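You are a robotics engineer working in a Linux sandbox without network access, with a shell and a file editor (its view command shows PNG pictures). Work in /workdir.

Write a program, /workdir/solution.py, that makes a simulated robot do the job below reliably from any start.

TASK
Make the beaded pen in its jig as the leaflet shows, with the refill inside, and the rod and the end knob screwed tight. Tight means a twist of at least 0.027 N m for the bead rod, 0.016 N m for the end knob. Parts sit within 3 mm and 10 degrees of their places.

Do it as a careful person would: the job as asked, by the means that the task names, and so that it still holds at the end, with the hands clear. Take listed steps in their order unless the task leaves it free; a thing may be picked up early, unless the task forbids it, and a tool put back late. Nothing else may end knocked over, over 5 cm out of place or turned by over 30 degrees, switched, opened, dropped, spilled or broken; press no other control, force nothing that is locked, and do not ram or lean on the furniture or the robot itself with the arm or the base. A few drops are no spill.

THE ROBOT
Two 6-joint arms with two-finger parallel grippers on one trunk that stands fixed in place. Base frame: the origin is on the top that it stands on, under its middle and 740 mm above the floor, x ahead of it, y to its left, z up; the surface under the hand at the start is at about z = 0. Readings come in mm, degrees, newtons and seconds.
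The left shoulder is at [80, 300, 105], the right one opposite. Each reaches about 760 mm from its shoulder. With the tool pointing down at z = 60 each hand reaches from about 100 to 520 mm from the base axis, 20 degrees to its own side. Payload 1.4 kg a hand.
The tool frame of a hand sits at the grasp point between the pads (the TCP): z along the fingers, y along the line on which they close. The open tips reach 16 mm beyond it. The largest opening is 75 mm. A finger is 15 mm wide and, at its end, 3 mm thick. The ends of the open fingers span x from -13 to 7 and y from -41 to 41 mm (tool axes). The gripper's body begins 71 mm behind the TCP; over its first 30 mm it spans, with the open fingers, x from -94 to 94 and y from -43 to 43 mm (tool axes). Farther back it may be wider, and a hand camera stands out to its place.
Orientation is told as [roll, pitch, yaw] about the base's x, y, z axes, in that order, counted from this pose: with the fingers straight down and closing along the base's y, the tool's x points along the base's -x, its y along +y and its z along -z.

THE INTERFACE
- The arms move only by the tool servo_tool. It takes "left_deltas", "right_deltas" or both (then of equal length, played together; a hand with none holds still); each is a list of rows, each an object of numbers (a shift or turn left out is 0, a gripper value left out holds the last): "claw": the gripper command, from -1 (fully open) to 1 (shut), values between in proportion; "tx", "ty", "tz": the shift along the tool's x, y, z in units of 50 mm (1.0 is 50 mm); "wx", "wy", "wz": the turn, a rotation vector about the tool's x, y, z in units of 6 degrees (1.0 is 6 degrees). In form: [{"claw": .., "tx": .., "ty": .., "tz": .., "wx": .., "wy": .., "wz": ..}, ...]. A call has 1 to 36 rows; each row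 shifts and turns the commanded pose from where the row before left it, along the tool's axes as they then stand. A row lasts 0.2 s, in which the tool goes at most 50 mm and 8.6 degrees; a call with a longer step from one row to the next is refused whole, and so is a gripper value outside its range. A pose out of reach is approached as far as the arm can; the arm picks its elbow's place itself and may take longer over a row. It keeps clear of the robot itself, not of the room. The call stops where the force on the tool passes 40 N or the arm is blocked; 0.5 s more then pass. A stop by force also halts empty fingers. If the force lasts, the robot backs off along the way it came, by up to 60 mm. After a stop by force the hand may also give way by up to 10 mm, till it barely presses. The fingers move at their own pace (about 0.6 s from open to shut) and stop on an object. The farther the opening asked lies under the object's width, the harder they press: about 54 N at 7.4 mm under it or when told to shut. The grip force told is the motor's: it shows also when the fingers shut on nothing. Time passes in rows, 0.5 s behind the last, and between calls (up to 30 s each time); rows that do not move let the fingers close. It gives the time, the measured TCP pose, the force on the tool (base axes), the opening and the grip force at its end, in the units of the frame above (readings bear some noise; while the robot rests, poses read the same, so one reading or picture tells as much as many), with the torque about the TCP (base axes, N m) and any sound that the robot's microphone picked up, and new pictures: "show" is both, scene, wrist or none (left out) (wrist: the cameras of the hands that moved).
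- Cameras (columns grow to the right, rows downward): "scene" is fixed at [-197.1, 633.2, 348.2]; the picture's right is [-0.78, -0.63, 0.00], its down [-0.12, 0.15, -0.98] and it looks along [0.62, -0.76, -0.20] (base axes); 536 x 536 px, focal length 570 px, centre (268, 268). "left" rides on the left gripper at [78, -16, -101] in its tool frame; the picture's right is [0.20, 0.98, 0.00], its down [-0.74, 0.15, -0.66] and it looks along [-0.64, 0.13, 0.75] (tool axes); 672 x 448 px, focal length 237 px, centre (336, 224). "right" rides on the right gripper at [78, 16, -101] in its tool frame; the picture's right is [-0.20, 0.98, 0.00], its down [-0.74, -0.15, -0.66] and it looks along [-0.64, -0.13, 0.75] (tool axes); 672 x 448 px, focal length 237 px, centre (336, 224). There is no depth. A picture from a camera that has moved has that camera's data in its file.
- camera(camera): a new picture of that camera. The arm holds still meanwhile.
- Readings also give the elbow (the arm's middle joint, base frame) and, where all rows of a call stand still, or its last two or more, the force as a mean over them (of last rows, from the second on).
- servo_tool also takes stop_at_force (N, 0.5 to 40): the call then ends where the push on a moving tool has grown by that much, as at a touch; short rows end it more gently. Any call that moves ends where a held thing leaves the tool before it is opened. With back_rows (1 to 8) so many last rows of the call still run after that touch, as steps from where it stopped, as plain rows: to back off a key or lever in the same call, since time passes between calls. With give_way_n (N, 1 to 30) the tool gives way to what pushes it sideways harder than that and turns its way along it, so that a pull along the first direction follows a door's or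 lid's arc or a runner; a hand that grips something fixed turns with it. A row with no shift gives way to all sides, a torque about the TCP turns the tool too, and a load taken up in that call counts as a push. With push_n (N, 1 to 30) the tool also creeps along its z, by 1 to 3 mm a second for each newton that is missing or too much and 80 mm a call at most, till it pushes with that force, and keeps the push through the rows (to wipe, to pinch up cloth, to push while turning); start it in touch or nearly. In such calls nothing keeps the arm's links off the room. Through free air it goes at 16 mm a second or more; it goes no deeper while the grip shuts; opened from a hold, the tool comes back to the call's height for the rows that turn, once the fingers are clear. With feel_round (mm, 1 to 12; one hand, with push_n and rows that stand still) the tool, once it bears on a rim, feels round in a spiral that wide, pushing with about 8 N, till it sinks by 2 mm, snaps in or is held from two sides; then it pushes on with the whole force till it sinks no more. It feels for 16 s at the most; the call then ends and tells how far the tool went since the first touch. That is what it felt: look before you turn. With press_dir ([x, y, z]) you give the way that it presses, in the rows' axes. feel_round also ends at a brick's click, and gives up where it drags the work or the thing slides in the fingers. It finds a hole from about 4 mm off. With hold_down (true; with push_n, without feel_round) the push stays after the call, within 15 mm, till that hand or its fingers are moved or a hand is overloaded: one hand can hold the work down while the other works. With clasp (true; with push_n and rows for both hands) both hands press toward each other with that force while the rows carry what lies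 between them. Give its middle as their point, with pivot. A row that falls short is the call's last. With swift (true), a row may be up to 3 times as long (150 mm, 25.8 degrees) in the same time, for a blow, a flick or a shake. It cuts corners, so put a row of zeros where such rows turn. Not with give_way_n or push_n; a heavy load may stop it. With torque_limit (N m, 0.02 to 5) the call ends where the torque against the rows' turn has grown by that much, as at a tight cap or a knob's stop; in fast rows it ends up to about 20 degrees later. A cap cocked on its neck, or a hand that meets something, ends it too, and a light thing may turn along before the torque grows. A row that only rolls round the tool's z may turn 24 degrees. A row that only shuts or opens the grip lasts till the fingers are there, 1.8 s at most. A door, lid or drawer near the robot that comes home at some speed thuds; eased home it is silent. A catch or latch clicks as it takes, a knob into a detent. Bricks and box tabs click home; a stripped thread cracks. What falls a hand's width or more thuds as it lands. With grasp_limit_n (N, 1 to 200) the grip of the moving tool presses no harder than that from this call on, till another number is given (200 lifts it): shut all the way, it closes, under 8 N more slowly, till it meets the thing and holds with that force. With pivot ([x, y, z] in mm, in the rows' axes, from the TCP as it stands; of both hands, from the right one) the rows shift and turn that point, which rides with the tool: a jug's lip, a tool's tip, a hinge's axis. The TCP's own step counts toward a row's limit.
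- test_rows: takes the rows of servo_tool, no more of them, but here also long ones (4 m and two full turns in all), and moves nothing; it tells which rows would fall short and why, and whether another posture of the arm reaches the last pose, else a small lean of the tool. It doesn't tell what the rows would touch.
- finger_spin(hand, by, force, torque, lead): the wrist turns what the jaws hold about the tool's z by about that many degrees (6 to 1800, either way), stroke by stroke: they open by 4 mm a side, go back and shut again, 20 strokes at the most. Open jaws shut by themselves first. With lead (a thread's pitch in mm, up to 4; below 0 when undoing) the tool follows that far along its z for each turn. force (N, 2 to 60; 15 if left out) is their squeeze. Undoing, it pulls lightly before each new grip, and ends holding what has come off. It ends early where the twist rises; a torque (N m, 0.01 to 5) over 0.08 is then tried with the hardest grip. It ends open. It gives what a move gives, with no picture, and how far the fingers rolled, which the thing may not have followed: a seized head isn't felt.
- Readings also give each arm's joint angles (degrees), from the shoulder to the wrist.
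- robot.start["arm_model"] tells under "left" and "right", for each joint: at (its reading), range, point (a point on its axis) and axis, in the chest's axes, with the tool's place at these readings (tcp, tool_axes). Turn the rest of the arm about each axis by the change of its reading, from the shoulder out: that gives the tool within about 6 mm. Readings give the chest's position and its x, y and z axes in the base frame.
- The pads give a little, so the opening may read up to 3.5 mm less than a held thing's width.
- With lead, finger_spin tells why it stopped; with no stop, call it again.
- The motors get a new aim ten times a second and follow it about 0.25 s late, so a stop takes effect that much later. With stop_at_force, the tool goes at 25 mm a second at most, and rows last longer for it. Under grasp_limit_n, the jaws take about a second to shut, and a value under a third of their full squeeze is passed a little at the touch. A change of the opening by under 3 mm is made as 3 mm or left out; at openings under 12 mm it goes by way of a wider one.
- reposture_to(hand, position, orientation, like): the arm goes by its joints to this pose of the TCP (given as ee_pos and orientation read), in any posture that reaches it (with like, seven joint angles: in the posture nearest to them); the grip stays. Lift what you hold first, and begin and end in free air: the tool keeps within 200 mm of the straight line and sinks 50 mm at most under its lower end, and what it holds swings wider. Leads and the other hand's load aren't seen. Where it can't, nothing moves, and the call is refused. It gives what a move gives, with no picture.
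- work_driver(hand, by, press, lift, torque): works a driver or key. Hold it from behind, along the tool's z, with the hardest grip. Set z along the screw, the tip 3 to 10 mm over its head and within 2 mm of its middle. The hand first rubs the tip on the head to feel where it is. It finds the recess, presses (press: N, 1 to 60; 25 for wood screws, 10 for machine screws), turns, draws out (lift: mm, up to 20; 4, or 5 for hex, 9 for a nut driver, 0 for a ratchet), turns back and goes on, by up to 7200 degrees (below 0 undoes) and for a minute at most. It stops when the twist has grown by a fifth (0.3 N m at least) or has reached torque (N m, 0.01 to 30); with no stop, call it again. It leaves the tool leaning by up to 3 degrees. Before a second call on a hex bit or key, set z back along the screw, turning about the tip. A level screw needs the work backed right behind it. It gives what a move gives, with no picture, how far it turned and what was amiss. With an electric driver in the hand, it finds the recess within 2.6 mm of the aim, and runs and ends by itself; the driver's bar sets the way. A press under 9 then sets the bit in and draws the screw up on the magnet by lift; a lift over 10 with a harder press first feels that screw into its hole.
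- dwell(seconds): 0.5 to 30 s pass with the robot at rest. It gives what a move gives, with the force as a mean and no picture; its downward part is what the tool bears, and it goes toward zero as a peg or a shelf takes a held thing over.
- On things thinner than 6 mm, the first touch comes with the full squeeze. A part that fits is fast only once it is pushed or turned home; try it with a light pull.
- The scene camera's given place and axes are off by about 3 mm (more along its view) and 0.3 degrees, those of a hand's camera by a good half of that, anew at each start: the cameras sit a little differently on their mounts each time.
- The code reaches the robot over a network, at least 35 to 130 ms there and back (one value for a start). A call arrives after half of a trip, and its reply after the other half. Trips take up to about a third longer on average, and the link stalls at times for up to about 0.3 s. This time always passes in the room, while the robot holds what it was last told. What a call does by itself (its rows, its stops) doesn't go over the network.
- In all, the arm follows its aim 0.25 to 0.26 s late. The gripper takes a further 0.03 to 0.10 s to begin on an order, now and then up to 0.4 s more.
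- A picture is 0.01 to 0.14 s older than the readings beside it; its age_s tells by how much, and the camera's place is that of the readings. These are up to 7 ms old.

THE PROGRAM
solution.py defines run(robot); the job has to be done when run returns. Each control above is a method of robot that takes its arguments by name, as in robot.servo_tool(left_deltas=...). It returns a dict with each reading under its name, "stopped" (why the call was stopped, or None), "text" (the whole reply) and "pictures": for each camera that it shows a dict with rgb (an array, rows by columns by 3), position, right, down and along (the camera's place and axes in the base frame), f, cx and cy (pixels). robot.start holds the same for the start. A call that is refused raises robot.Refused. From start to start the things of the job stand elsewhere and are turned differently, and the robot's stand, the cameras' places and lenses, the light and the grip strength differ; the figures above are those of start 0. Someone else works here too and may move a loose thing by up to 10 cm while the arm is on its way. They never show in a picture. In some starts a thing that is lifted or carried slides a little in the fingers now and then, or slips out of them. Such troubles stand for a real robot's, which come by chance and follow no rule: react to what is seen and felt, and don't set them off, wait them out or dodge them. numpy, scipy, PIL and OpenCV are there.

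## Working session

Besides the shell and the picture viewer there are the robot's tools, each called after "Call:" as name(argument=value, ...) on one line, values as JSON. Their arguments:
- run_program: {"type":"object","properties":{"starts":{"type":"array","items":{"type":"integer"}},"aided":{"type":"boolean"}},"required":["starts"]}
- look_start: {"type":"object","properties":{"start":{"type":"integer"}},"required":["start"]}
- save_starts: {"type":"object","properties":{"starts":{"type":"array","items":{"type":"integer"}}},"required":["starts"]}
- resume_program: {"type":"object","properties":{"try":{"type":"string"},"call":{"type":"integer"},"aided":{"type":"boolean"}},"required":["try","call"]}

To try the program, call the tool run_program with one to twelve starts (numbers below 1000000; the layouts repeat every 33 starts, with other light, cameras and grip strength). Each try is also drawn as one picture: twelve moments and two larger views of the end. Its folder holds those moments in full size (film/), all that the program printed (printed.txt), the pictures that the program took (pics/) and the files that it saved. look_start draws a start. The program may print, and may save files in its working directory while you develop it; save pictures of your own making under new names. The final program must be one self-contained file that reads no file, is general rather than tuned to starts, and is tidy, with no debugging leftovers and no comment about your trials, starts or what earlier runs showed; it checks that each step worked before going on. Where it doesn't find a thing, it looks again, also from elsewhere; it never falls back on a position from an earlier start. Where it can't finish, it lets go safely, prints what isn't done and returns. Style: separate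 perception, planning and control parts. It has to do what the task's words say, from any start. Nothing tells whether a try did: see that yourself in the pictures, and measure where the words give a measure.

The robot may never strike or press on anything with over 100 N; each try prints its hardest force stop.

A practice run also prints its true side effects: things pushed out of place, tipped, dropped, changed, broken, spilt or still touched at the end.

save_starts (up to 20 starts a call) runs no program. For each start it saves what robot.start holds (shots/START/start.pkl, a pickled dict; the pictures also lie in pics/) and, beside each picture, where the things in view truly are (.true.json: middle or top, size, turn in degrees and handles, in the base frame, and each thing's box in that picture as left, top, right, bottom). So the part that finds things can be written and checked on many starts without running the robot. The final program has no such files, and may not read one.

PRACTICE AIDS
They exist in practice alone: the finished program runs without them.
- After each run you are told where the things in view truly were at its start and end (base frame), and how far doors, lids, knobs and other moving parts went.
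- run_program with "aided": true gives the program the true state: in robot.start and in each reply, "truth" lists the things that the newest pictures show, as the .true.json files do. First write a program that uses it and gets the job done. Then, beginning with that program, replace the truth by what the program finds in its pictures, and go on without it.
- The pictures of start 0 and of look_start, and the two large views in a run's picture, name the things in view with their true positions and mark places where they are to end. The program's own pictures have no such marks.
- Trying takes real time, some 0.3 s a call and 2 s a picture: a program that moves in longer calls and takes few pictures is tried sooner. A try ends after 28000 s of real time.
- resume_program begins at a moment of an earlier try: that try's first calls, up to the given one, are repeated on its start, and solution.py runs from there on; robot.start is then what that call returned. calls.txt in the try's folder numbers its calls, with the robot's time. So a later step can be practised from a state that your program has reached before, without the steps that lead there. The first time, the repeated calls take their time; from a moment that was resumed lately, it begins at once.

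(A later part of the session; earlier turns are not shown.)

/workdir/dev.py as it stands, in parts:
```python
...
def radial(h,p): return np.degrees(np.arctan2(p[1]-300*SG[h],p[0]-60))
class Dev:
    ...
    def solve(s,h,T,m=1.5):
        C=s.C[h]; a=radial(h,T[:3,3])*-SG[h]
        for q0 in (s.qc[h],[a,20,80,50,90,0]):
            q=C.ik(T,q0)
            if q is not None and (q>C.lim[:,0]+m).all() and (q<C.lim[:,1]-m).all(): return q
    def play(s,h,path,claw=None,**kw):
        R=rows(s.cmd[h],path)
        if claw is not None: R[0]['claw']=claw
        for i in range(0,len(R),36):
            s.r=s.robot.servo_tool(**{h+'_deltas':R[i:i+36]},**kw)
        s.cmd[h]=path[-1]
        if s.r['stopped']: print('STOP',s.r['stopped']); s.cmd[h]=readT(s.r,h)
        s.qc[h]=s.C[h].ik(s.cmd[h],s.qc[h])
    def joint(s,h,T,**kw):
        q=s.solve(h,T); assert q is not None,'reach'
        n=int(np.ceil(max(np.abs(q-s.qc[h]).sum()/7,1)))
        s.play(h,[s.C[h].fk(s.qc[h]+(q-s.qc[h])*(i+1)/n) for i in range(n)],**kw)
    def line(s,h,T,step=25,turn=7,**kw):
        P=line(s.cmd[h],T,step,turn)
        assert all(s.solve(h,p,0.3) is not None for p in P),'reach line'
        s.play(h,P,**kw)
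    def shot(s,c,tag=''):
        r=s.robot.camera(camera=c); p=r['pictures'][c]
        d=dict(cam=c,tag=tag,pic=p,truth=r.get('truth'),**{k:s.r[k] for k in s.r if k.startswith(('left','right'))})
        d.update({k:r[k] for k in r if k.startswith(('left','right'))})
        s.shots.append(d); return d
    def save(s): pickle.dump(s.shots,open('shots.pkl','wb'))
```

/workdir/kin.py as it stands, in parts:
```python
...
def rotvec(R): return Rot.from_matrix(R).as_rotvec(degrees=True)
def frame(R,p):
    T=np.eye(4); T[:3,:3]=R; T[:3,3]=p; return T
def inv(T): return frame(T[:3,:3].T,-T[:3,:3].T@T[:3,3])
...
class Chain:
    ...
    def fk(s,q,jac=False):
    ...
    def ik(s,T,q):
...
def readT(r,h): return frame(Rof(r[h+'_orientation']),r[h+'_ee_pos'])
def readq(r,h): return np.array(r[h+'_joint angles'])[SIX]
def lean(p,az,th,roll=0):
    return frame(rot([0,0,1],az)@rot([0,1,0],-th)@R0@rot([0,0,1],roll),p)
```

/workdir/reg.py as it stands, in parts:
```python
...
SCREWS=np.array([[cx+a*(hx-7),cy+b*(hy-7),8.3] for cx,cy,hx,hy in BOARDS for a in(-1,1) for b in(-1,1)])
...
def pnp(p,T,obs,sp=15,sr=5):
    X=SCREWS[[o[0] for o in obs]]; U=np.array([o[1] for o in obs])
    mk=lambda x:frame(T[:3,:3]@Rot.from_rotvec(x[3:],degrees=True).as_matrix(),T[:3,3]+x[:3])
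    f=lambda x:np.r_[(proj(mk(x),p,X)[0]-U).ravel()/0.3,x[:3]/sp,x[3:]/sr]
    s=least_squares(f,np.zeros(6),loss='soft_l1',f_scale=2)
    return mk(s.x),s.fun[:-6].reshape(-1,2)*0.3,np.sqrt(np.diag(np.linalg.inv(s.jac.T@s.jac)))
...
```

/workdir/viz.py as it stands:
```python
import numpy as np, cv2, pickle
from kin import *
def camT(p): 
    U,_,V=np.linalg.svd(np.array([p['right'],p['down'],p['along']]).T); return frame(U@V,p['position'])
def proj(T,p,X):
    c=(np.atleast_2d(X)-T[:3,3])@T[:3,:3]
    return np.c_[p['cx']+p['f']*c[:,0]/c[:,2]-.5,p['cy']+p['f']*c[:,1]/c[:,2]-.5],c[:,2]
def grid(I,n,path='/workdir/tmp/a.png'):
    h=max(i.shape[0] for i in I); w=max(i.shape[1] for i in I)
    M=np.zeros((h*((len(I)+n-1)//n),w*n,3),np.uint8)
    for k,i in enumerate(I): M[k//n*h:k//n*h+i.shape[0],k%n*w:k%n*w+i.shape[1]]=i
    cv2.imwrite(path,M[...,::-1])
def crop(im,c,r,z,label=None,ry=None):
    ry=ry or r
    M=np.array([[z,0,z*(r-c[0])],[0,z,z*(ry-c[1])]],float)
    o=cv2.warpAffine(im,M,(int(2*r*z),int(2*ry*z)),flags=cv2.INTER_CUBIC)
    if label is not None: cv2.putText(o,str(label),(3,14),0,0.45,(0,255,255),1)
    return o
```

```bash
cd /workdir; cat > tmp/an3.py <<'E'
import sys; sys.path.insert(0,'/workdir')
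from reg import *
from dev import *
O=pickle.load(open('tmp/pnp.pkl','rb'))
P=dict(f=236.6,cx=336,cy=224)
def se(x): return frame(Rot.from_rotvec(x[3:],degrees=True).as_matrix(),x[:3])
for st in (11,2,13):
  for h in H:
    C=Chain(pickle.load(open(f'shots/{st}/start.pkl','rb')),h)
    o=[a for a in O if a['st']==st and a['h']==h]
    for a in o:
        a['qi']=C.ik(a['Tt'],a['q']); T,J=C.fk(a['qi'],True); a['g']=J[2]/np.radians(1)/400
    def model(x,a,mode):
        q=a['qi']+x[:6]*('j' in mode)+x[18:24]*a['g']*('g' in mode)
        F=C.fk(q)
        if 'p' in mode: F[:3,3]=a['Tt'][:3,3]+(F[:3,3]-a['Tt'][:3,3])*x[24]
        return se(x[6:12]*('b' in mode))@F@se(x[12:18]*('t' in mode))@a['M']
    for mode in ['j','jt','jtg','jtb','jtbg','jtp']:
        def f(x):
            return np.concatenate([(proj(model(x,a,mode),P,SCREWS[[b[0] for b in a['obs']]]+a['j'])[0]-np.array([b[1] for b in a['obs']])).ravel() for a in o]+[x*0.02])
        s=least_squares(f,np.zeros(25))
        x=s.x
        print(st,h,mode,'rms %.2f'%np.sqrt((s.fun[:-25]**2).mean()),'j',x[:6].round(1),'t',x[12:18].round(1),*(['b',x[6:12].round(1)] if 'b' in mode else []),*(['g',x[18:24].round(1)] if 'g' in mode else []),x[24].round(2))
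E
python3 tmp/an3.py
```

```text
11 left j rms 1.74 j [-0.1  0.3 -0.1  1.1  0.5 -4.5] t [0. 0. 0. 0. 0. 0.] 0.0
11 left jt rms 1.39 j [-0.5  1.5 -0.5  0.9  0.5 -2.4] t [ 1.1  0.1 -7.2  0.2 -0.2  2.4] 0.0
11 left jtg rms 1.12 j [-0.5  2.8 -2.5  1.8  0.4 -2.4] t [ 2.7 -0.1 -5.3  0.1 -0.2  2.4] g [ -0.    0.7  -0.9  -0.4   5.4 -17.1] 0.0
11 left jtb rms 0.65 j [-1.9  1.2 -0.9  2.7  0.5 -2.2] t [ 4.1  0.6 -5.5  0.1 -0.4  1.8] b [ 0.6 -2.3 -8.6 -0.5 -1.4 -2.1] 0.0
11 left jtbg rms 0.58 j [-1.9 -1.4  1.6  1.8  0.5 -2.2] t [ 4.2  0.4 -7.   0.  -0.5  1.9] b [  0.3  -2.3 -10.    0.3  -0.4  -2.1] g [ -0.   -1.1   1.7  -1.4   2.6 -10.3] 0.0
11 left jtp rms 1.38 j [-0.5  1.8 -0.5  0.8  0.8 -2.8] t [ 1.8  1.1 -7.2  0.4 -0.4  2. ] 0.75
11 right j rms 1.41 j [ 0.1  0.9 -1.   1.7  2.1 -0.2] t [0. 0. 0. 0. 0. 0.] 0.0
11 right jt rms 1.29 j [-0.1  1.2 -0.4  1.   1.9 -0.1] t [-2.3  0.1 -5.4  0.1  0.6 -0.2] 0.0
11 right jtg rms 1.15 j [ 0.2  3.4 -1.8  1.6  2.2 -0. ] t [ 0.4  0.1 -6.3  0.1 -0.1 -0.1] g [  0.    1.5  -0.4   0.1   4.7 -11.8] 0.0
11 right jtb rms 0.57 j [-1.2  0.9 -0.2  2.   2.2  0.3] t [ 2.1  0.3 -4.1  0.3 -0.2 -0.1] b [ 0.3  1.7 -6.6  0.1 -1.3  1.7] 0.0
11 right jtbg rms 0.52 j [-1.6 -0.7  1.   1.8  2.1  0.3] t [ -0.1   0.5 -10.2   0.3  -0.   -0.1] b [  0.5   1.8 -12.8   0.   -1.    2. ] g [-0.  -0.9  0.5  1.3  0.9 -0.1] 0.0
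11 right jtp rms 1.17 j [-0.4  2.7 -0.5  0.4  3.1 -0.5] t [ 1.2 -2.3 -4.3 -0.9 -0.4 -0.1] 0.28
2 left j rms 1.61 j [-1.   0.9 -1.5  1.6 -1.8 -3.9] t [0. 0. 0. 0. 0. 0.] 0.0
2 left jt rms 1.22 j [-1.6  1.1 -0.   0.4 -2.3 -2. ] t [-4.5 -0.5 -7.  -0.3  0.6  2.4] 0.0
2 left jtg rms 1.17 j [-1.6  2.  -3.8  1.7 -2.4 -2.1] t [-3.  -0.6 -1.9 -0.3  0.5  2.4] g [-0.   0.8 -3.6  1.7 -0.9 -1.3] 0.0
2 left jtb rms 0.50 j [-2.2  0.3  0.5  1.  -1.9 -2.2] t [-1.4  1.  -4.8  0.2  0.1  1.4] b [ 0.8 -0.1 -7.7  0.3 -1.3 -1.4] 0.0
2 left jtbg rms 0.46 j [-2.2 -0.7  2.8  0.2 -1.8 -2.2] t [ 1.2  1.2  4.   0.2 -0.   1.3] b [ 0.5 -0.8  4.7  0.3 -0.9 -1.4] g [-0.  -0.7  2.  -4.3 -3.8 -8.7] 0.0
2 left jtp rms 1.21 j [-1.3  0.9 -0.1  0.5 -2.1 -1.9] t [-4.6 -0.5 -7.3 -0.2  0.6  2.3] 1.41
2 right j rms 0.76 j [-0.6  0.6 -0.1  0.  -1.   0.7] t [0. 0. 0. 0. 0. 0.] 0.0
2 right jt rms 0.70 j [-0.5  0.7 -0.1 -0.1 -1.   0.4] t [ 0.3 -0.1 -1.1  0.   0.   0.5] 0.0
2 right jtg rms 0.69 j [-0.4 -0.   0.9 -0.5 -0.9  0.4] t [ 0.  -0.2 -1.2  0.   0.2  0.5] g [ 0.  -0.5  0.6 -0.4  1.7 17. ] 0.0
2 right jtb rms 0.57 j [-0.6  0.5  0.1 -0.1 -1.   0.2] t [ 1.1 -1.  -0.2 -0.3 -0.1  0.8] b [ 0.1  0.8 -6.3 -0.4 -1.1  0. ] 0.0
2 right jtbg rms 0.56 j [-0.7 -0.1  0.4 -0.  -1.1  0.1] t [-0.5 -0.8 -4.6 -0.3 -0.1  0.8] b [  0.2   0.6 -12.7  -0.7  -0.9  -0. ] g [ 0.  -0.1  0.3  0.7  0.4 27.2] 0.0
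2 right jtp rms 0.68 j [-0.3  0.4 -0.   0.1 -0.7  0.1] t [-0.3 -0.5 -1.4 -0.   0.1  0.9] 2.24
13 left j rms 0.83 j [ 0.9 -0.1  0.7 -1.5  1.7  1. ] t [0. 0. 0. 0. 0. 0.] 0.0
13 left jt rms 0.70 j [ 0.7 -0.1  0.4 -1.4  1.6  0.8] t [ 2.  -1.1  0.3 -0.3 -0.3  0. ] 0.0
13 left jtg rms 0.64 j [ 0.8 -0.5  2.6 -2.4  1.7  0.8] t [ 0.7 -1.  -4.1 -0.2 -0.2 -0. ] g [ -0.   -0.5   1.5  -0.3   2.5 -26.4] 0.0
13 left jtb rms 0.55 j [ 0.8  1.   1.1 -2.2  1.8  0.5] t [ 0.8  0.   0.6  0.1  0.2 -0.4] b [-0.4 -1.2  1.7 -0.4 -1.5  0.1] 0.0
13 left jtbg rms 0.51 j [ 0.9 -0.7  3.2 -2.8  1.9  0.5] t [ 1.   0.1 -0.6  0.1 -0.  -0.3] b [-0.7 -2.3  2.  -0.1 -0.8  0.2] g [ -0.   -1.1   2.   -1.9   0.2 -22.1] 0.0
13 left jtp rms 0.67 j [ 1.   0.1  0.2 -1.6  1.8  0.7] t [ 1.7 -1.2  0.4 -0.3 -0.2 -0.3] 0.61
13 right j rms 0.91 j [-0.1  1.3 -1.   0.4 -0.4  1.4] t [0. 0. 0. 0. 0. 0.] 0.0
13 right jt rms 0.73 j [ 0.1  1.1 -0.5  0.1 -0.3  0.9] t [ 0.8  0.1 -0.9  0.4 -0.5  0.7] 0.0
13 right jtg rms 0.69 j [ 0.2 -0.2 -0.4  0.  -0.3  1. ] t [ 0.4  0.4  1.8  0.6 -0.3  0.6] g [ -0.   -0.7  -0.3   0.   -2.6 -15.1] 0.0
13 right jtb rms 0.69 j [ 0.   1.7 -0.7  0.2 -0.3  0.6] t [ 0.5 -0.4 -1.2  0.2 -0.4  1.1] b [-0.2  1.2 -4.   0.5 -1.2  0.1] 0.0
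13 right jtbg rms 0.65 j [ 0.   0.6  0.1 -0.3 -0.3  0.8] t [ 0.7  0.   3.3  0.4 -0.2  0.9] b [-0.1  0.7  1.5  0.6 -1.2  0.2] g [-0.  -0.7 -0.  -0.5 -3.1 -6.3] 0.0
13 right jtp rms 0.84 j [-0.6 -4.   2.2  2.4 -0.9  0.2] t [ 1.8  2.   1.   0.6 -0.5  0.7] -0.14
```

```bash
cd /workdir; cat > tmp/an4.py <<'E'
import sys; sys.path.insert(0,'/workdir')
from reg import *
from dev import *
O=pickle.load(open('tmp/pnp.pkl','rb'))
P=dict(f=236.6,cx=336,cy=224)
def se(x): return frame(Rot.from_rotvec(x[3:],degrees=True).as_matrix(),x[:3])
G=[]
for st in (11,2,13):
  S=pickle.load(open(f'runs/006_start{st}/shots.pkl','rb'))
  for h in H:
    C=Chain(pickle.load(open(f'shots/{st}/start.pkl','rb')),h)
    o=[a for a in O if a['st']==st and a['h']==h]
    for a in o:
        a['qi']=C.ik(a['Tt'],a['q']); T,J=C.fk(a['qi'],True); a['g']=J[2]/np.radians(1)/400
        prev=[s for s in S[:a['k']] if s['cam']==h]
        a['s']=np.sign(a['q']-readq(prev[-1],h)) if prev else np.zeros(6)
        a['U']=np.array([b[1] for b in a['obs']]); a['X']=SCREWS[[b[0] for b in a['obs']]]+a['j']
    G.append((st,h,C,o))
for st,h,C,o in G:
    qm=np.mean([a['qi'] for a in o],0)
    def model(x,a,mode):
        q=a['qi']+x[:6]+x[18:24]*a['s']*('s' in mode)+x[24:30]*np.radians(a['qi']-qm)*('k' in mode)
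        return se(x[6:12]*('b' in mode))@C.fk(q)@se(x[12:18])@a['M']
    for mode in ['bs','ks','bks']:
        f=lambda x:np.concatenate([(proj(model(x,a,mode),P,a['X'])[0]-a['U']).ravel() for a in o]+[x*0.05])
        s=least_squares(f,np.zeros(30)); x=s.x
        print(st,h[0],len(o),mode,'%.2f'%np.sqrt((s.fun[:-30]**2).mean()),'j',x[:6].round(1),'t',x[12:18].round(1),*(['b',x[6:12].round(1)] if 'b' in mode else []),'s',x[18:24].round(2),*(['k',x[24:30].round(1)] if 'k' in mode else []))
E
python3 tmp/an4.py | sed 's/  */ /g'
```

```text
11 l 15 bs 0.29 j [-1.7 0.5 -1. 2.7 0.4 -2.2] t [ 3.2 0.4 -5.9 0.1 -0.5 1.9] b [ 0.5 -1.1 -11.6 0.1 -0.8 -1.8] s [-0.1 0.05 0.01 -0.02 -0.06 -0.04]
11 l 15 ks 0.54 j [ 0. 2.5 -2.4 2.1 1. -2.5] t [ 4.1 1.1 -4.1 0.4 -0.6 1.7] s [-0.08 0.02 0.04 -0.06 -0.04 -0.07] k [-1.1 -1.3 -0.4 -0.3 -0.1 -0.3]
11 l 15 bks 0.27 j [-1.6 0.8 -2. 3.7 0.4 -2.2] t [ 3.1 0.3 -1.1 0.1 -0.5 1.9] b [ 0.6 -0.9 -10.2 -0.1 -0.9 -1.8] s [-0.11 0.04 0.02 -0.01 -0.05 -0.03] k [ 0. 0. -0.1 -0.8 -0.8 -0. ]
11 r 17 bs 0.25 j [-1. 1. 0.1 1.5 2. 0.4] t [ 1.2 0.7 -3.7 0.4 0. -0.2] b [ 0.5 0.3 -4.1 0.2 -1.2 1.4] s [-0.13 0.02 0.01 0.01 -0.04 -0.02]
11 r 17 ks 0.50 j [ 0.4 1.6 -1. 1.2 2.4 0. ] t [ 0.9 -0.1 -4.4 0.2 0.2 0.1] s [-0.12 -0.01 0.06 0.02 -0.07 0.14] k [-0.8 -1. -0.5 -0.3 0.5 -0.4]
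11 r 17 bks 0.19 j [-1. 0.6 0.2 1.5 2. 0.3] t [ 0.9 0.6 -2. 0.3 0.1 -0.1] b [ 0.5 0.3 -3.9 0.1 -1.1 1.4] s [-0.12 0.03 0.04 0. -0.04 0.01] k [-0.1 -0.1 -0.3 -0.5 -0.3 -0.1]
2 l 15 bs 0.26 j [-1.8 0.9 0.3 0.9 -1.7 -2.2] t [-1.4 1.4 -5.8 0.2 0. 1.1] b [ 0.7 -0.4 -7.3 0.1 -1.4 -1.2] s [-0.12 -0.01 -0.01 0.01 -0.03 -0.05]
2 l 15 ks 0.58 j [-0.7 1.5 -1.1 1.2 -1.5 -2.2] t [-2.2 1.2 -3.5 0.1 -0.1 1.3] s [-0.09 0.04 0.05 0.08 -0. 0.02] k [-1.1 -0.5 -0.3 -0.8 -1. -0.4]
2 l 15 bks 0.20 j [-1.9 0.5 -0.1 1.6 -1.6 -2.2] t [-1.3 1.3 -2.4 0.2 -0.1 1.1] b [ 0.6 -0.7 -6.3 0. -1.2 -1.4] s [-0.13 0.01 0.02 0.02 -0.01 -0.06] k [ 0.1 0.3 -0.1 -0.6 -0.8 -0.1]
2 r 12 bs 0.37 j [-0.3 0.4 0.3 -0.7 -1.3 0.4] t [ 0. -0.1 -0.1 0.1 0.3 0.4] b [ 0.3 -1.2 -5.7 -0.6 -0.9 -0.5] s [-0.07 -0.02 -0.02 0.01 -0.09 -0.04]
2 r 12 ks 0.42 j [-0.4 -0.4 -1.2 1.3 -0.9 0.6] t [ 3. 0.5 11.2 0.5 0.6 0.2] s [-0.08 -0.09 -0.03 0.15 -0.11 -0.09] k [ 0.2 1.2 0.4 -1.6 0.2 -0.1]
2 r 12 bks 0.35 j [-0.5 -0.1 -0. -0.1 -1.2 0.4] t [1.7 0.1 5.5 0.1 0.4 0.4] b [ 0.2 -0.5 -3.3 -0.4 -0.7 -0.2] s [-0.07 -0.03 -0.02 0.08 -0.11 -0.05] k [ 0.2 0.3 0. -0.7 0.2 -0.1]
13 l 10 bs 0.22 j [ 1.1 0.8 -0. -1.4 1.7 0.4] t [ 0.3 0.2 1.1 0.1 0.1 -0.5] b [-0.2 -0.1 -4. 0. -1.2 0.4] s [-0.14 -0.02 0.03 -0.01 -0.02 -0.04]
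13 l 10 ks 0.33 j [ 0.7 -0.5 0.5 -1.2 1.5 0.9] t [ 0.9 -1.3 2. -0.4 -0.1 0.1] s [-0.11 -0.08 0.01 0.01 -0.05 -0.03] k [ 0.3 1.7 0.5 0. -0.1 0.1]
13 l 10 bks 0.19 j [ 1. 0.6 -0.6 -0.7 1.7 0.5] t [ 0.2 -0. 3. 0. -0. -0.4] b [-0.2 -0.5 -4.6 -0.1 -1.1 0.3] s [-0.12 -0.04 0.03 -0.01 0.01 -0.01] k [-0.1 0.6 0.1 -0.3 -0.8 -0.1]
13 r 16 bs 0.29 j [ 0.1 1. -0.4 -0.4 -0.8 0.6] t [-1.6 -0.1 -1.9 0.1 0. 0.7] b [ 0.3 -1.4 -8.2 -0.3 -1.2 -0.4] s [-0.12 -0.02 -0.01 0.02 -0.03 -0.03]
13 r 16 ks 0.41 j [-0.1 0.5 -0.7 0.7 -0.6 1. ] t [-1. 0.8 3.6 0.5 -0.3 0.4] s [-0.1 0.04 0.01 0. -0.01 -0.06] k [ 0.2 0.2 -0.2 -0.9 -1.1 0.2]
13 r 16 bks 0.26 j [-0.2 0.3 0.3 -0.4 -0.9 0.7] t [-1.9 0. -0.4 0.2 -0. 0.7] b [ 0.3 -0.8 -7.2 -0.4 -1.1 -0.2] s [-0.12 0.01 0.02 0.02 -0.02 -0.02] k [ 0.3 0.2 -0.1 -0.2 -0.4 0.1]
```

```bash
cd /workdir
cat > solution.py <<'E'
import sys; sys.path.insert(0,'/workdir')
from dev import *
def run(robot):
    D=Dev(robot)
    for h in H:
        D.line(h,frame(D.cmd[h][:3,:3],D.cmd[h][:3,3]+[-20,0,20]))
        D.joint(h,lean([300,300*SG[h],200],0,20))
    for h in H:
        D.joint(h,lean([230,330*SG[h],150],0,0))
        D.joint(h,lean([230,400*SG[h],60],30*SG[h],-20))
        for c in (-1,-0.5,0,0.5,0.8,1,-1):
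            D.play(h,[D.cmd[h]]*4,claw=c); D.shot(h,'fing'); print(c,D.r[h+'_opening'],D.r[h+'_grip_force'])
        D.joint(h,lean([230,330*SG[h],150],0,0))
        D.joint(h,lean([300,300*SG[h],200],0,20))
    D.joint('right',lean([300,-130,230],90,60))
    D.joint('left',lean([300,0,215],0,20))
    D.play('left',[D.cmd['left']]*4,claw=0.5)
    D.shot('right','side')
    D.joint('left',lean([300,-30,215],0,20)); D.shot('right','side')
    D.joint('left',lean([300,-20,215],-90,30)); D.shot('right','side')
    D.joint('left',lean([300,-20,215],-45,30)); D.shot('right','side')
    D.play('left',[D.cmd['left']]*4,claw=-1)
    D.joint('left',lean([300,300,200],0,20))
    D.joint('right',lean([300,-300,200],0,20))
    # close-ups of parts
    D.joint('left',lean([440,200,150],0,10)); D.line('left',lean([440,200,35],0,10)); D.shot('left','part')
    D.line('left',lean([440,150,35],0,10)); D.shot('left','part')
    D.line('left',lean([440,150,150],0,10))
    D.joint('left',lean([300,300,200],0,20))
    D.joint('right',lean([410,-240,150],0,10)); D.line('right',lean([410,-260,55],0,10)); D.shot('right','part')
    D.line('right',lean([370,-250,55],0,15)); D.shot('right','part')
    D.line('right',lean([370,-250,150],0,15))
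    D.joint('right',lean([420,-50,150],0,20)); D.line('right',lean([420,-50,100],0,20)); D.shot('right','part')
    D.line('right',lean([430,-50,80],0,10)); D.shot('right','part')
    D.line('right',lean([430,-50,150],0,20))
    D.joint('right',lean([300,-300,200],0,20))
    D.joint('left',lean([350,250,200],-90,35));D.line('left',lean([340,235,100],-90,50)); D.shot('left','part')
    D.save()
E
```

```text
(no output)
```

Call:
run_program(starts=[11], aided=true)

```text
start 11: the program crashed; ended at 55 s after 41 calls; force stops 0; side effects: none; picture: runs/007_start11/film.png
truly, at the start (base frame, mm): ink refill middle [339.0, 105.0, 39.0], turned -90.0 degrees; teal bead middle [270.0, -173.0, 7.0], turned -163.0 degrees; spacer bead middle [307.0, -227.0, 11.0], turned -88.0 degrees; pink bead middle [347.0, -396.0, 10.0], turned -81.0 degrees; spacer bead middle [328.0, -305.0, 11.0], turned -70.0 degrees; yellow bead middle [408.0, 114.0, 7.0], turned 137.0 degrees; spacer bead middle [294.0, -294.0, 11.0], turned -82.0 degrees; purple bead middle [216.0, -279.0, 7.0], turned -8.0 degrees; bead rod middle [340.0, 150.0, 58.0], turned -90.0 degrees; end knob middle [480.0, -17.0, 7.0], turned 118.0 degrees; white bead middle [385.0, -305.0, 24.0], turned -90.0 degrees; orange bead middle [340.0, -260.0, 24.0], turned -90.0 degrees; pen barrel middle [340.0, -50.0, 44.0], turned -90.0 degrees; leaflet middle [636.0, 43.0, 133.0], turned -92.0 degrees
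truly, at the end (base frame, mm): ink refill middle [339.0, 105.0, 39.0], turned -90.0 degrees; teal bead middle [270.0, -173.0, 7.0], turned -163.0 degrees; spacer bead middle [328.0, -305.0, 11.0], turned -70.0 degrees; yellow bead middle [408.0, 114.0, 7.0], turned 137.0 degrees; spacer bead middle [294.0, -294.0, 11.0], turned -82.0 degrees; purple bead middle [216.0, -279.0, 7.0], turned -8.0 degrees; bead rod middle [340.0, 150.0, 58.0], turned -90.0 degrees; end knob middle [480.0, -17.0, 7.0], turned 118.0 degrees; pen barrel middle [340.0, -50.0, 44.0], turned -90.0 degrees; orange bead middle [340.0, -260.0, 24.0], turned -90.0 degrees; white bead middle [385.0, -305.0, 24.0], turned -90.0 degrees; leaflet middle [636.0, 43.0, 133.0], turned -92.0 degrees
-1 75.0 0.0
-0.5 56.0 0.0
0 38.0 0.1
0.5 19.0 0.0
0.8 8.0 0.0
1 0.0 43.4
-1 74.8 0.0
-1 75.0 0.1
-0.5 56.0 0.1
0 38.0 0.0
0.5 19.0 0.1
0.8 8.0 0.1
1 0.0 44.0
-1 74.8 0.1
Traceback (most recent call last):
  File "solution.py", line 16, in run
    D.joint('left',lean([300,0,215],0,20))
    ~~~~~~~^^^^^^^^^^^^^^^^^^^^^^^^^^^^^^^
  File "/workdir/dev.py", line 27, in joint
    q=s.solve(h,T); assert q is not None,'reach'
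                           ^^^^^^^^^^^^^
AssertionError: reach
```

```bash
cd /workdir; cat > tmp/reach.py <<'E'
import sys; sys.path.insert(0,'/workdir')
from dev import *
st=pickle.load(open('shots/0/start.pkl','rb'))
class F:
    start=st
D=Dev(F)
print('min lean for z=195 by radial(rows) and az offset')
offs=[0,30,45,60,75,90,105,120]
print(offs)
for r in (270,320,380,410,450,490,530):
    row=[]
    for a in offs:
        m=None
        for th in range(0,91,3):
            if D.solve('left',lean([60+r,300,195],a,th)) is not None: m=th;break
        row.append(m)
    print(r,row)
print('lean range at z=14')
for r in (180,230,280,330,400,450,500):
    row=[]
    for a in (0,45,90,110):
        ok=[th for th in range(-70,71,5) if D.solve('left',lean([60+r,300,14],a,th)) is not None]
        row.append((min(ok),max(ok)) if ok else None)
    print(r,row)
E
python3 tmp/reach.py; sed -i "s/lean(\[300,0,215\],0,20)/lean([300,0,200],0,35)/; s/lean(\[300,-30,215\],0,20)/lean([300,-20,200],0,35)/; s/-90,30)/-90,35)/; s/-45,30)/-45,35)/" solution.py
cat > tmp/dry.py <<'E'
import sys; sys.path.insert(0,'/workdir')
import pickle,runpy,os
st=pickle.load(open('/workdir/shots/11/start.pkl','rb'))
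class F:
    start=st
    def servo_tool(s,**k): return st
    def camera(s,camera): return {'pictures':{camera:None}}
os.chdir('/workdir/tmp')
runpy.run_path('/workdir/solution.py')['run'](F())
E
python3 tmp/dry.py 2>&1 | tail -7
```

```text
min lean for z=195 by radial(rows) and az offset
[0, 30, 45, 60, 75, 90, 105, 120]
270 [9, 9, 9, 12, None, None, None, None]
320 [9, 9, 12, 15, None, None, None, None]
380 [15, 15, 18, 24, None, None, None, None]
410 [18, 18, 21, 30, None, None, None, None]
450 [21, 24, 27, 36, None, None, None, None]
490 [27, 30, 36, 45, None, None, None, None]
530 [36, 39, 45, 57, None, None, None, None]
lean range at z=14
180 [(-50, 50), (-60, 70), (-70, 35), (-70, 20)]
230 [(-40, 50), (-50, 70), (-70, 40), (-70, 20)]
280 [(-30, 60), (-40, 70), (-70, 45), (-70, 20)]
330 [(-20, 70), (-30, 70), (-70, 50), (-70, 20)]
400 [(-10, 70), (-15, 70), (-60, 55), (-70, 25)]
450 [(0, 70), (-5, 70), (-50, 55), (-70, 25)]
500 [(10, 70), (10, 70), (-20, 30), (-70, 10)]
  File "/workdir/solution.py", line 37, in run
    D.joint('left',lean([350,250,200],-90,35));D.line('left',lean([340,235,100],-90,50)); D.shot('left','part')
    ~~~~~~~^^^^^^^^^^^^^^^^^^^^^^^^^^^^^^^^^^^
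  File "/workdir/dev.py", line 27, in joint
    q=s.solve(h,T); assert q is not None,'reach'
                           ^^^^^^^^^^^^^
AssertionError: reach
```

```bash
cd /workdir
sed -i "s/D.joint('left',lean(\[350,250,200\],-90,35));D.line('left',lean(\[340,235,100\],-90,50)); D.shot('left','part')/D.joint('left',lean([400,240,150],-20,10));D.line('left',lean([410,220,70],20,15)); D.shot('left','part')/" solution.py; python3 tmp/dry.py 2>&1 | tail -3
```

```text
0.8 75.0 0.1
1 75.0 0.1
-1 75.0 0.1
```

Call:
run_program(starts=[11], aided=true)

```text
start 11: the program ran to its end; ended at 123 s after 76 calls; force stops 0; side effects: none; picture: runs/008_start11/film.png
truly, at the start (base frame, mm): ink refill middle [339.0, 105.0, 39.0], turned -90.0 degrees; teal bead middle [270.0, -173.0, 7.0], turned -163.0 degrees; spacer bead middle [307.0, -227.0, 11.0], turned -88.0 degrees; pink bead middle [347.0, -396.0, 10.0], turned -81.0 degrees; spacer bead middle [328.0, -305.0, 11.0], turned -70.0 degrees; yellow bead middle [408.0, 114.0, 7.0], turned 137.0 degrees; spacer bead middle [294.0, -294.0, 11.0], turned -82.0 degrees; purple bead middle [216.0, -279.0, 7.0], turned -8.0 degrees; bead rod middle [340.0, 150.0, 58.0], turned -90.0 degrees; end knob middle [480.0, -17.0, 7.0], turned 118.0 degrees; white bead middle [385.0, -305.0, 24.0], turned -90.0 degrees; orange bead middle [340.0, -260.0, 24.0], turned -90.0 degrees; pen barrel middle [340.0, -50.0, 44.0], turned -90.0 degrees; leaflet middle [636.0, 43.0, 133.0], turned -92.0 degrees
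truly, at the end (base frame, mm): teal bead middle [270.0, -173.0, 7.0], turned -163.0 degrees; spacer bead middle [307.0, -227.0, 11.0], turned -88.0 degrees; pink bead middle [347.0, -396.0, 10.0], turned -81.0 degrees; spacer bead middle [328.0, -305.0, 11.0], turned -70.0 degrees; yellow bead middle [408.0, 114.0, 7.0], turned 137.0 degrees; spacer bead middle [294.0, -294.0, 11.0], turned -82.0 degrees; purple bead middle [216.0, -279.0, 7.0], turned -8.0 degrees; bead rod middle [340.0, 150.0, 58.0], turned -90.0 degrees; end knob middle [480.0, -17.0, 7.0], turned 118.0 degrees; orange bead middle [340.0, -260.0, 24.0], turned -90.0 degrees; white bead middle [385.0, -305.0, 24.0], turned -90.0 degrees; pen barrel middle [340.0, -50.0, 44.0], turned -90.0 degrees; leaflet middle [636.0, 43.0, 133.0], turned -92.0 degrees
-1 75.0 0.0
-0.5 56.0 0.0
0 38.0 0.1
0.5 19.0 0.0
0.8 8.0 0.0
1 0.0 43.6
-1 74.8 0.0
-1 75.0 0.1
-0.5 56.0 0.0
0 38.0 0.1
0.5 19.0 0.0
0.8 8.0 0.1
1 0.0 43.9
-1 74.8 0.0
```

```bash
cd /workdir; python3 - <<'E'
from viz import *
S=pickle.load(open('runs/008_start11/shots.pkl','rb'))
f=[s['pic']['rgb'] for s in S if s['tag']=='fing']; sd=[s['pic']['rgb'] for s in S if s['tag']=='side']
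grid([f[0],f[4],sd[0],sd[1],sd[2],sd[3]],3)
grid([s['pic']['rgb'] for s in S if s['tag']=='part'][1:],3,'tmp/b.png')
E
```

```text
(no output)
```

View /workdir/tmp/a.png

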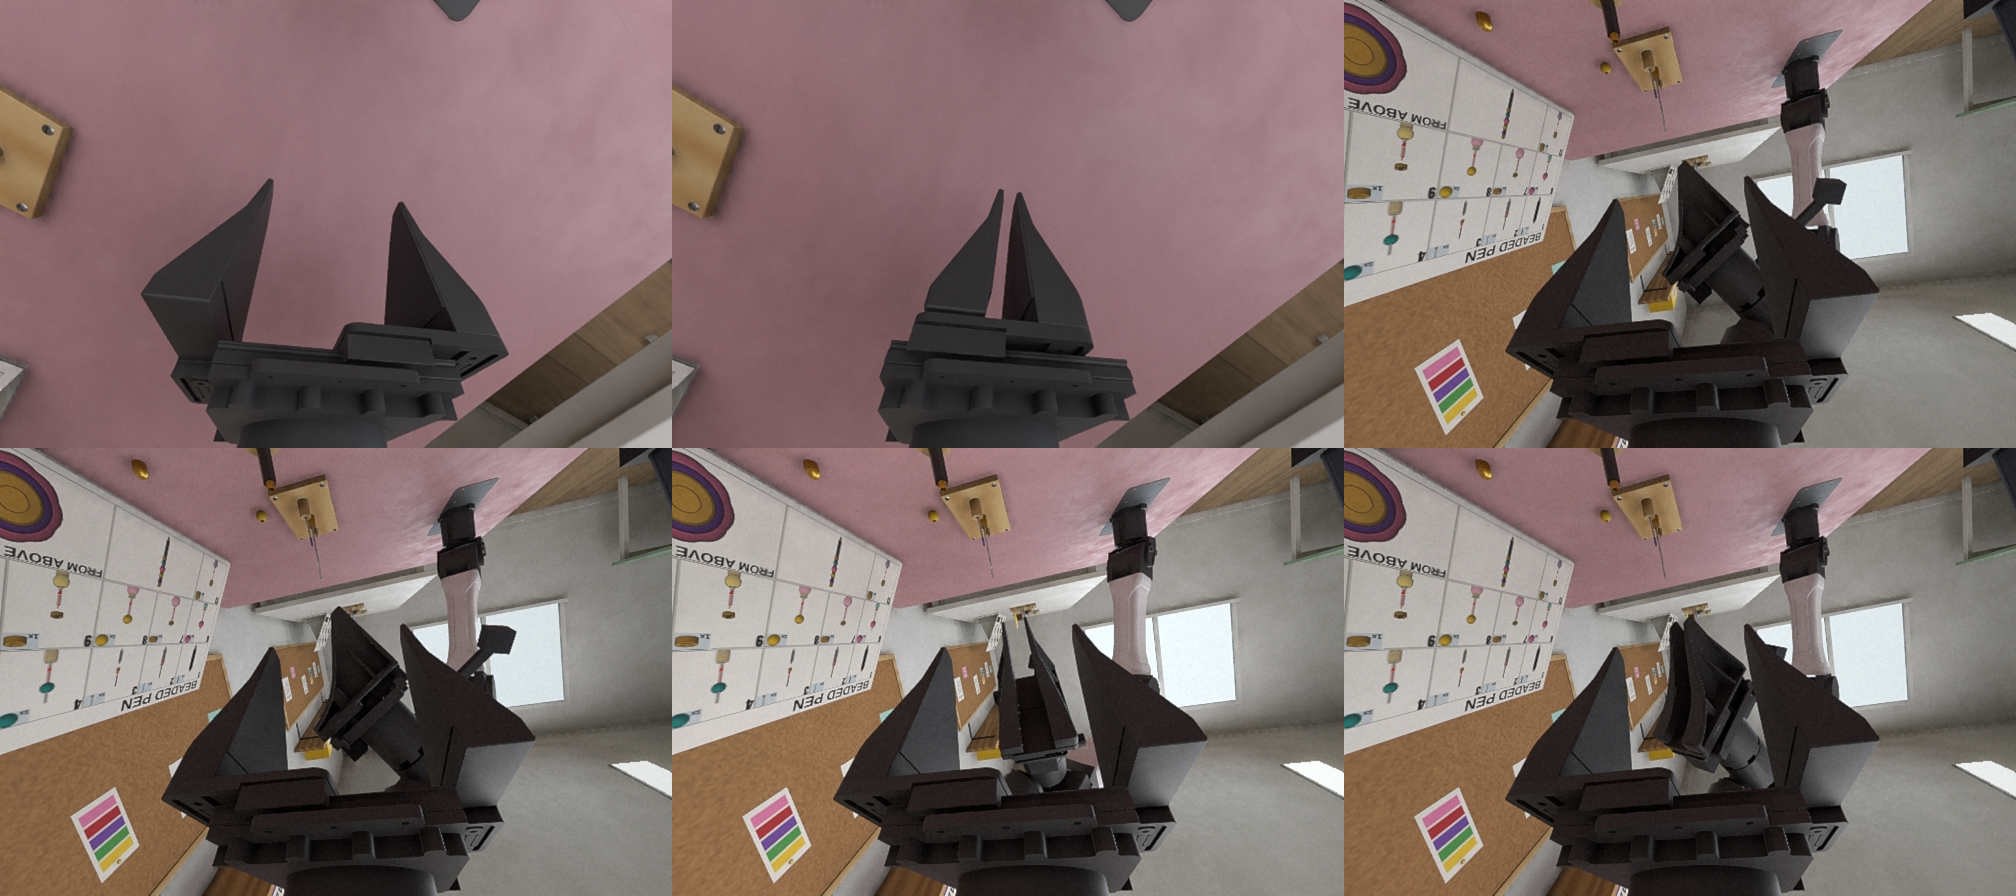

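View /workdir/tmp/b.png

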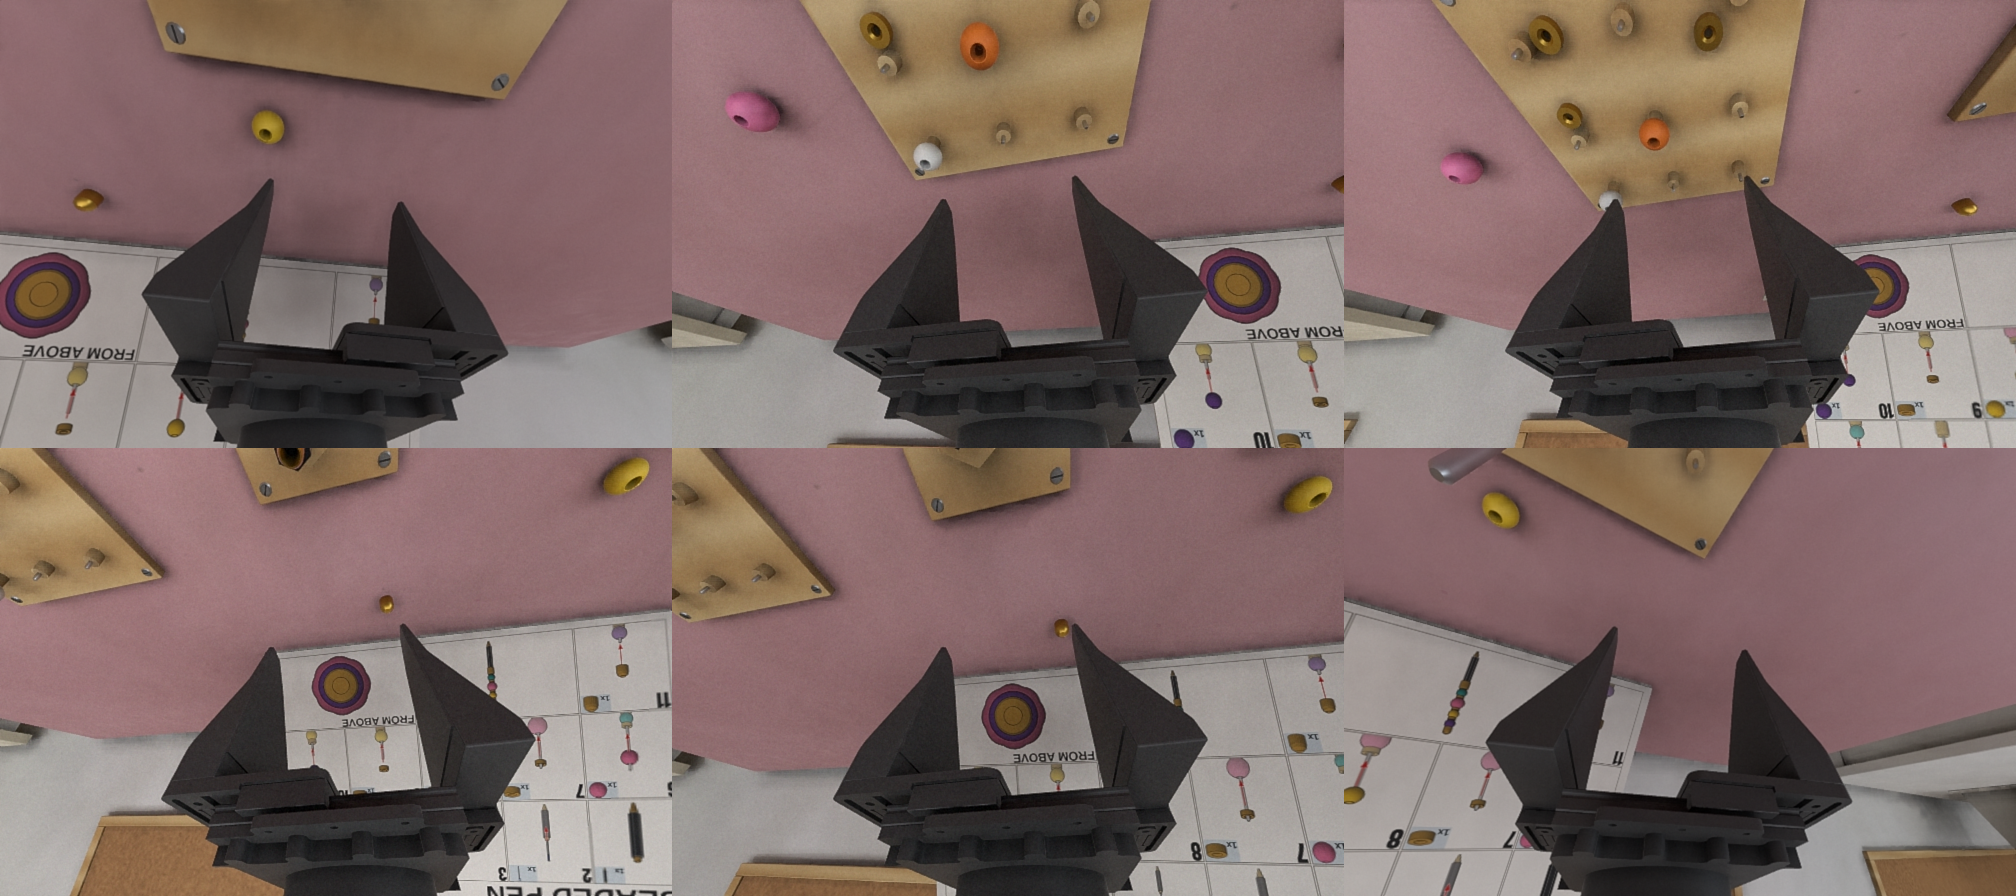

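```bash
cd /workdir; python3 - <<'E'
from viz import *
from dev import *
S=pickle.load(open('runs/008_start11/shots.pkl','rb'))
sd=[s for s in S if s['tag']=='side']; pt=[s['pic']['rgb'] for s in S if s['tag']=='part'][1:]
s=sd[1]; p=s['pic']; T=camT(p); Tl=readT(s,'left')
g=(255*(p['rgb']/255.)**0.55).astype('u1')
xs=np.arange(-110,110,.25); zs=np.arange(-170,40,.25); X,Z=np.meshgrid(xs,zs)
P=np.c_[X.ravel(),np.full(X.size,-9.5),Z.ravel()]@Tl[:3,:3].T+Tl[:3,3]
uv,_=proj(T,p,P)
im=cv2.remap(g,uv[:,0].reshape(X.shape).astype('f'),uv[:,1].reshape(X.shape).astype('f'),cv2.INTER_CUBIC)
for x in range(-100,101,20): cv2.putText(im,str(x),((x+110)*4-8,12),0,.4,(255,0,0))
for z in range(-160,41,20): cv2.putText(im,str(z),(0,(z+170)*4+4),0,.4,(255,0,0))
for x in range(-100,101,20):
  for z in range(-160,41,20): cv2.circle(im,((x+110)*4,(z+170)*4),1,(255,0,0))
C=[crop(pt[0],(268,127),28,5),crop(pt[0],(88,200),28,5),crop(pt[1],(204,31),28,5),crop(pt[1],(307,46),28,5),crop(pt[2],(198,40),28,5),crop(pt[2],(228,125),28,5),crop(pt[4],(390,180),28,5),crop(pt[5],(105,20),28,5),crop(pt[1],(82,111),28,5)]
C=np.vstack([np.hstack(C[i:i+3]) for i in (0,3,6)])
grid([im,C],2)
E
```

```text
(no output)
```

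View /workdir/tmp/a.png

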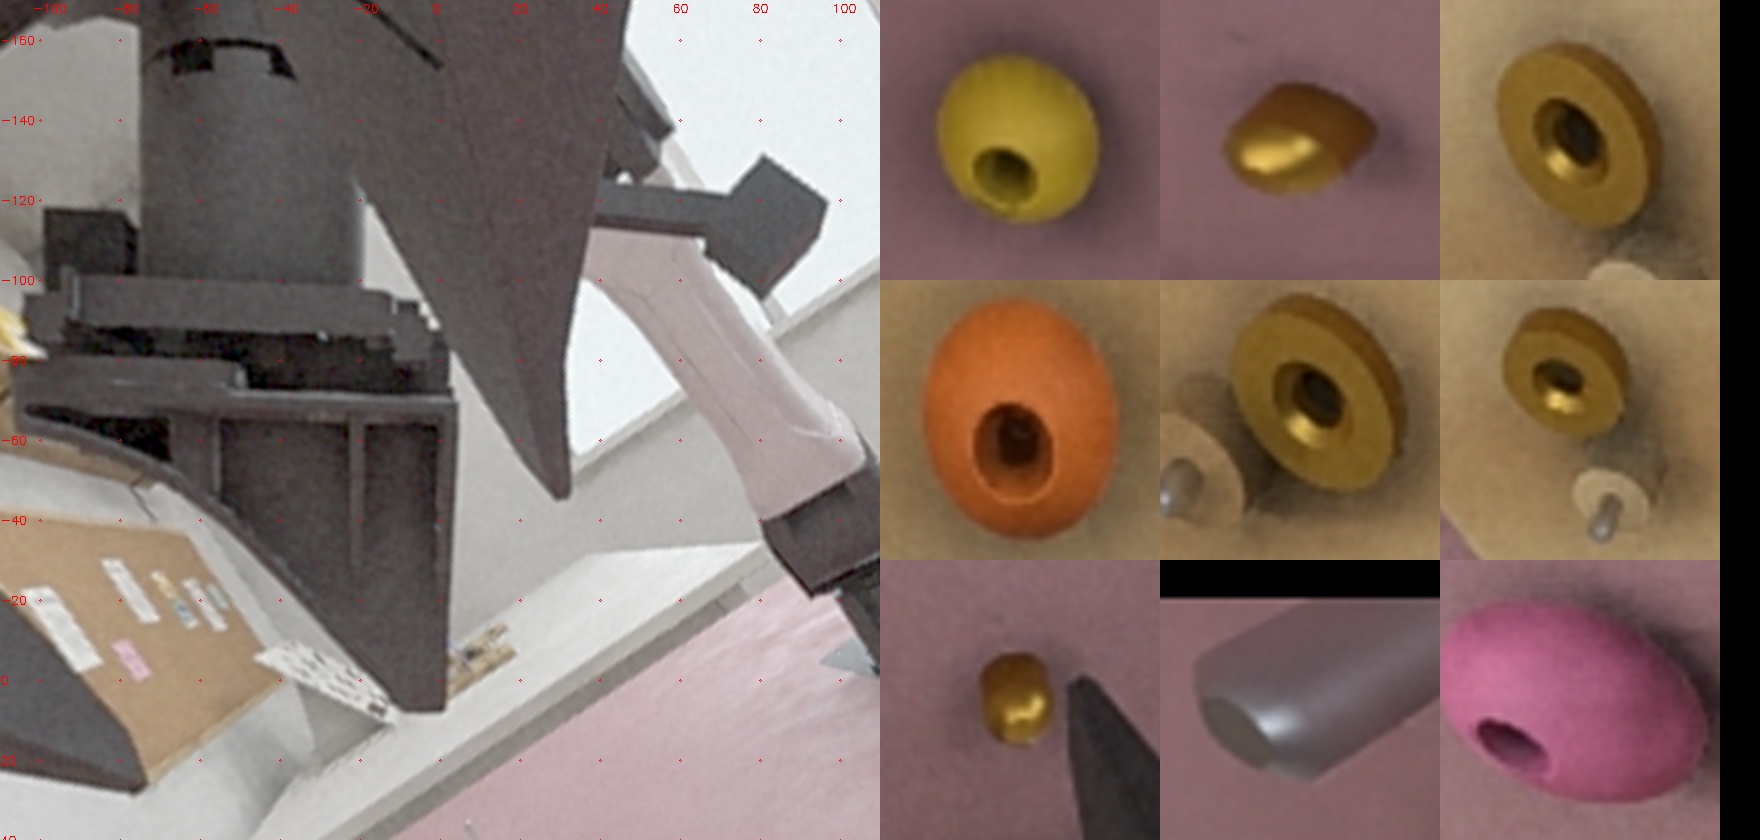

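```bash
cd /workdir
python3 - <<'E'
from viz import *
from dev import *
S=pickle.load(open('runs/008_start11/shots.pkl','rb'))
F=[s for s in S if s['tag']=='fing']
I=[]
for s in (F[0],F[4],F[7]):
    h=s['cam']; p=s['pic']; M=inv(readT(s,h))@camT(p); print(M[:3,3], rotvec(M[:3,:3]))
    g=(255*(p['rgb']/255.)**0.5).astype('u1')
    ys=np.arange(-75,75,.25); zs=np.arange(25,-75,-.25); Y,Z=np.meshgrid(ys,zs)
    uv,_=proj(M,p,np.c_[np.full(Y.size,7.),Y.ravel(),Z.ravel()])
    im=cv2.remap(g,uv[:,0].reshape(Y.shape).astype('f'),uv[:,1].reshape(Y.shape).astype('f'),cv2.INTER_CUBIC)
    for y in range(-70,71,10):
        cv2.putText(im,str(y),((y+75)*4-8,12),0,.35,(255,255,0))
        for z in range(-70,21,10): cv2.circle(im,((y+75)*4,(25-z)*4),1,(255,255,0))
    for z in range(-70,21,10): cv2.putText(im,str(z),(0,(25-z)*4+4),0,.35,(255,255,0))
    I.append(im)
g=(255*(F[0]['pic']['rgb']/255.)**0.5).astype('u1'); g2=(255*(F[4]['pic']['rgb']/255.)**0.5).astype('u1')
I+=[crop(g,(262,198),37.5,8,ry=25),crop(g,(405,220),37.5,8,ry=25),crop(g2,(336,208),37.5,8,ry=25)]
grid(I,3)
E
```

```text
[  78.26  -16.71 -100.85] [-34.44 -27.88  74.69]
[  78.11  -16.64 -100.97] [-34.37 -27.81  74.71]
[  76.97   16.37 -101.75] [-29.44 -36.14  96.81]
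```

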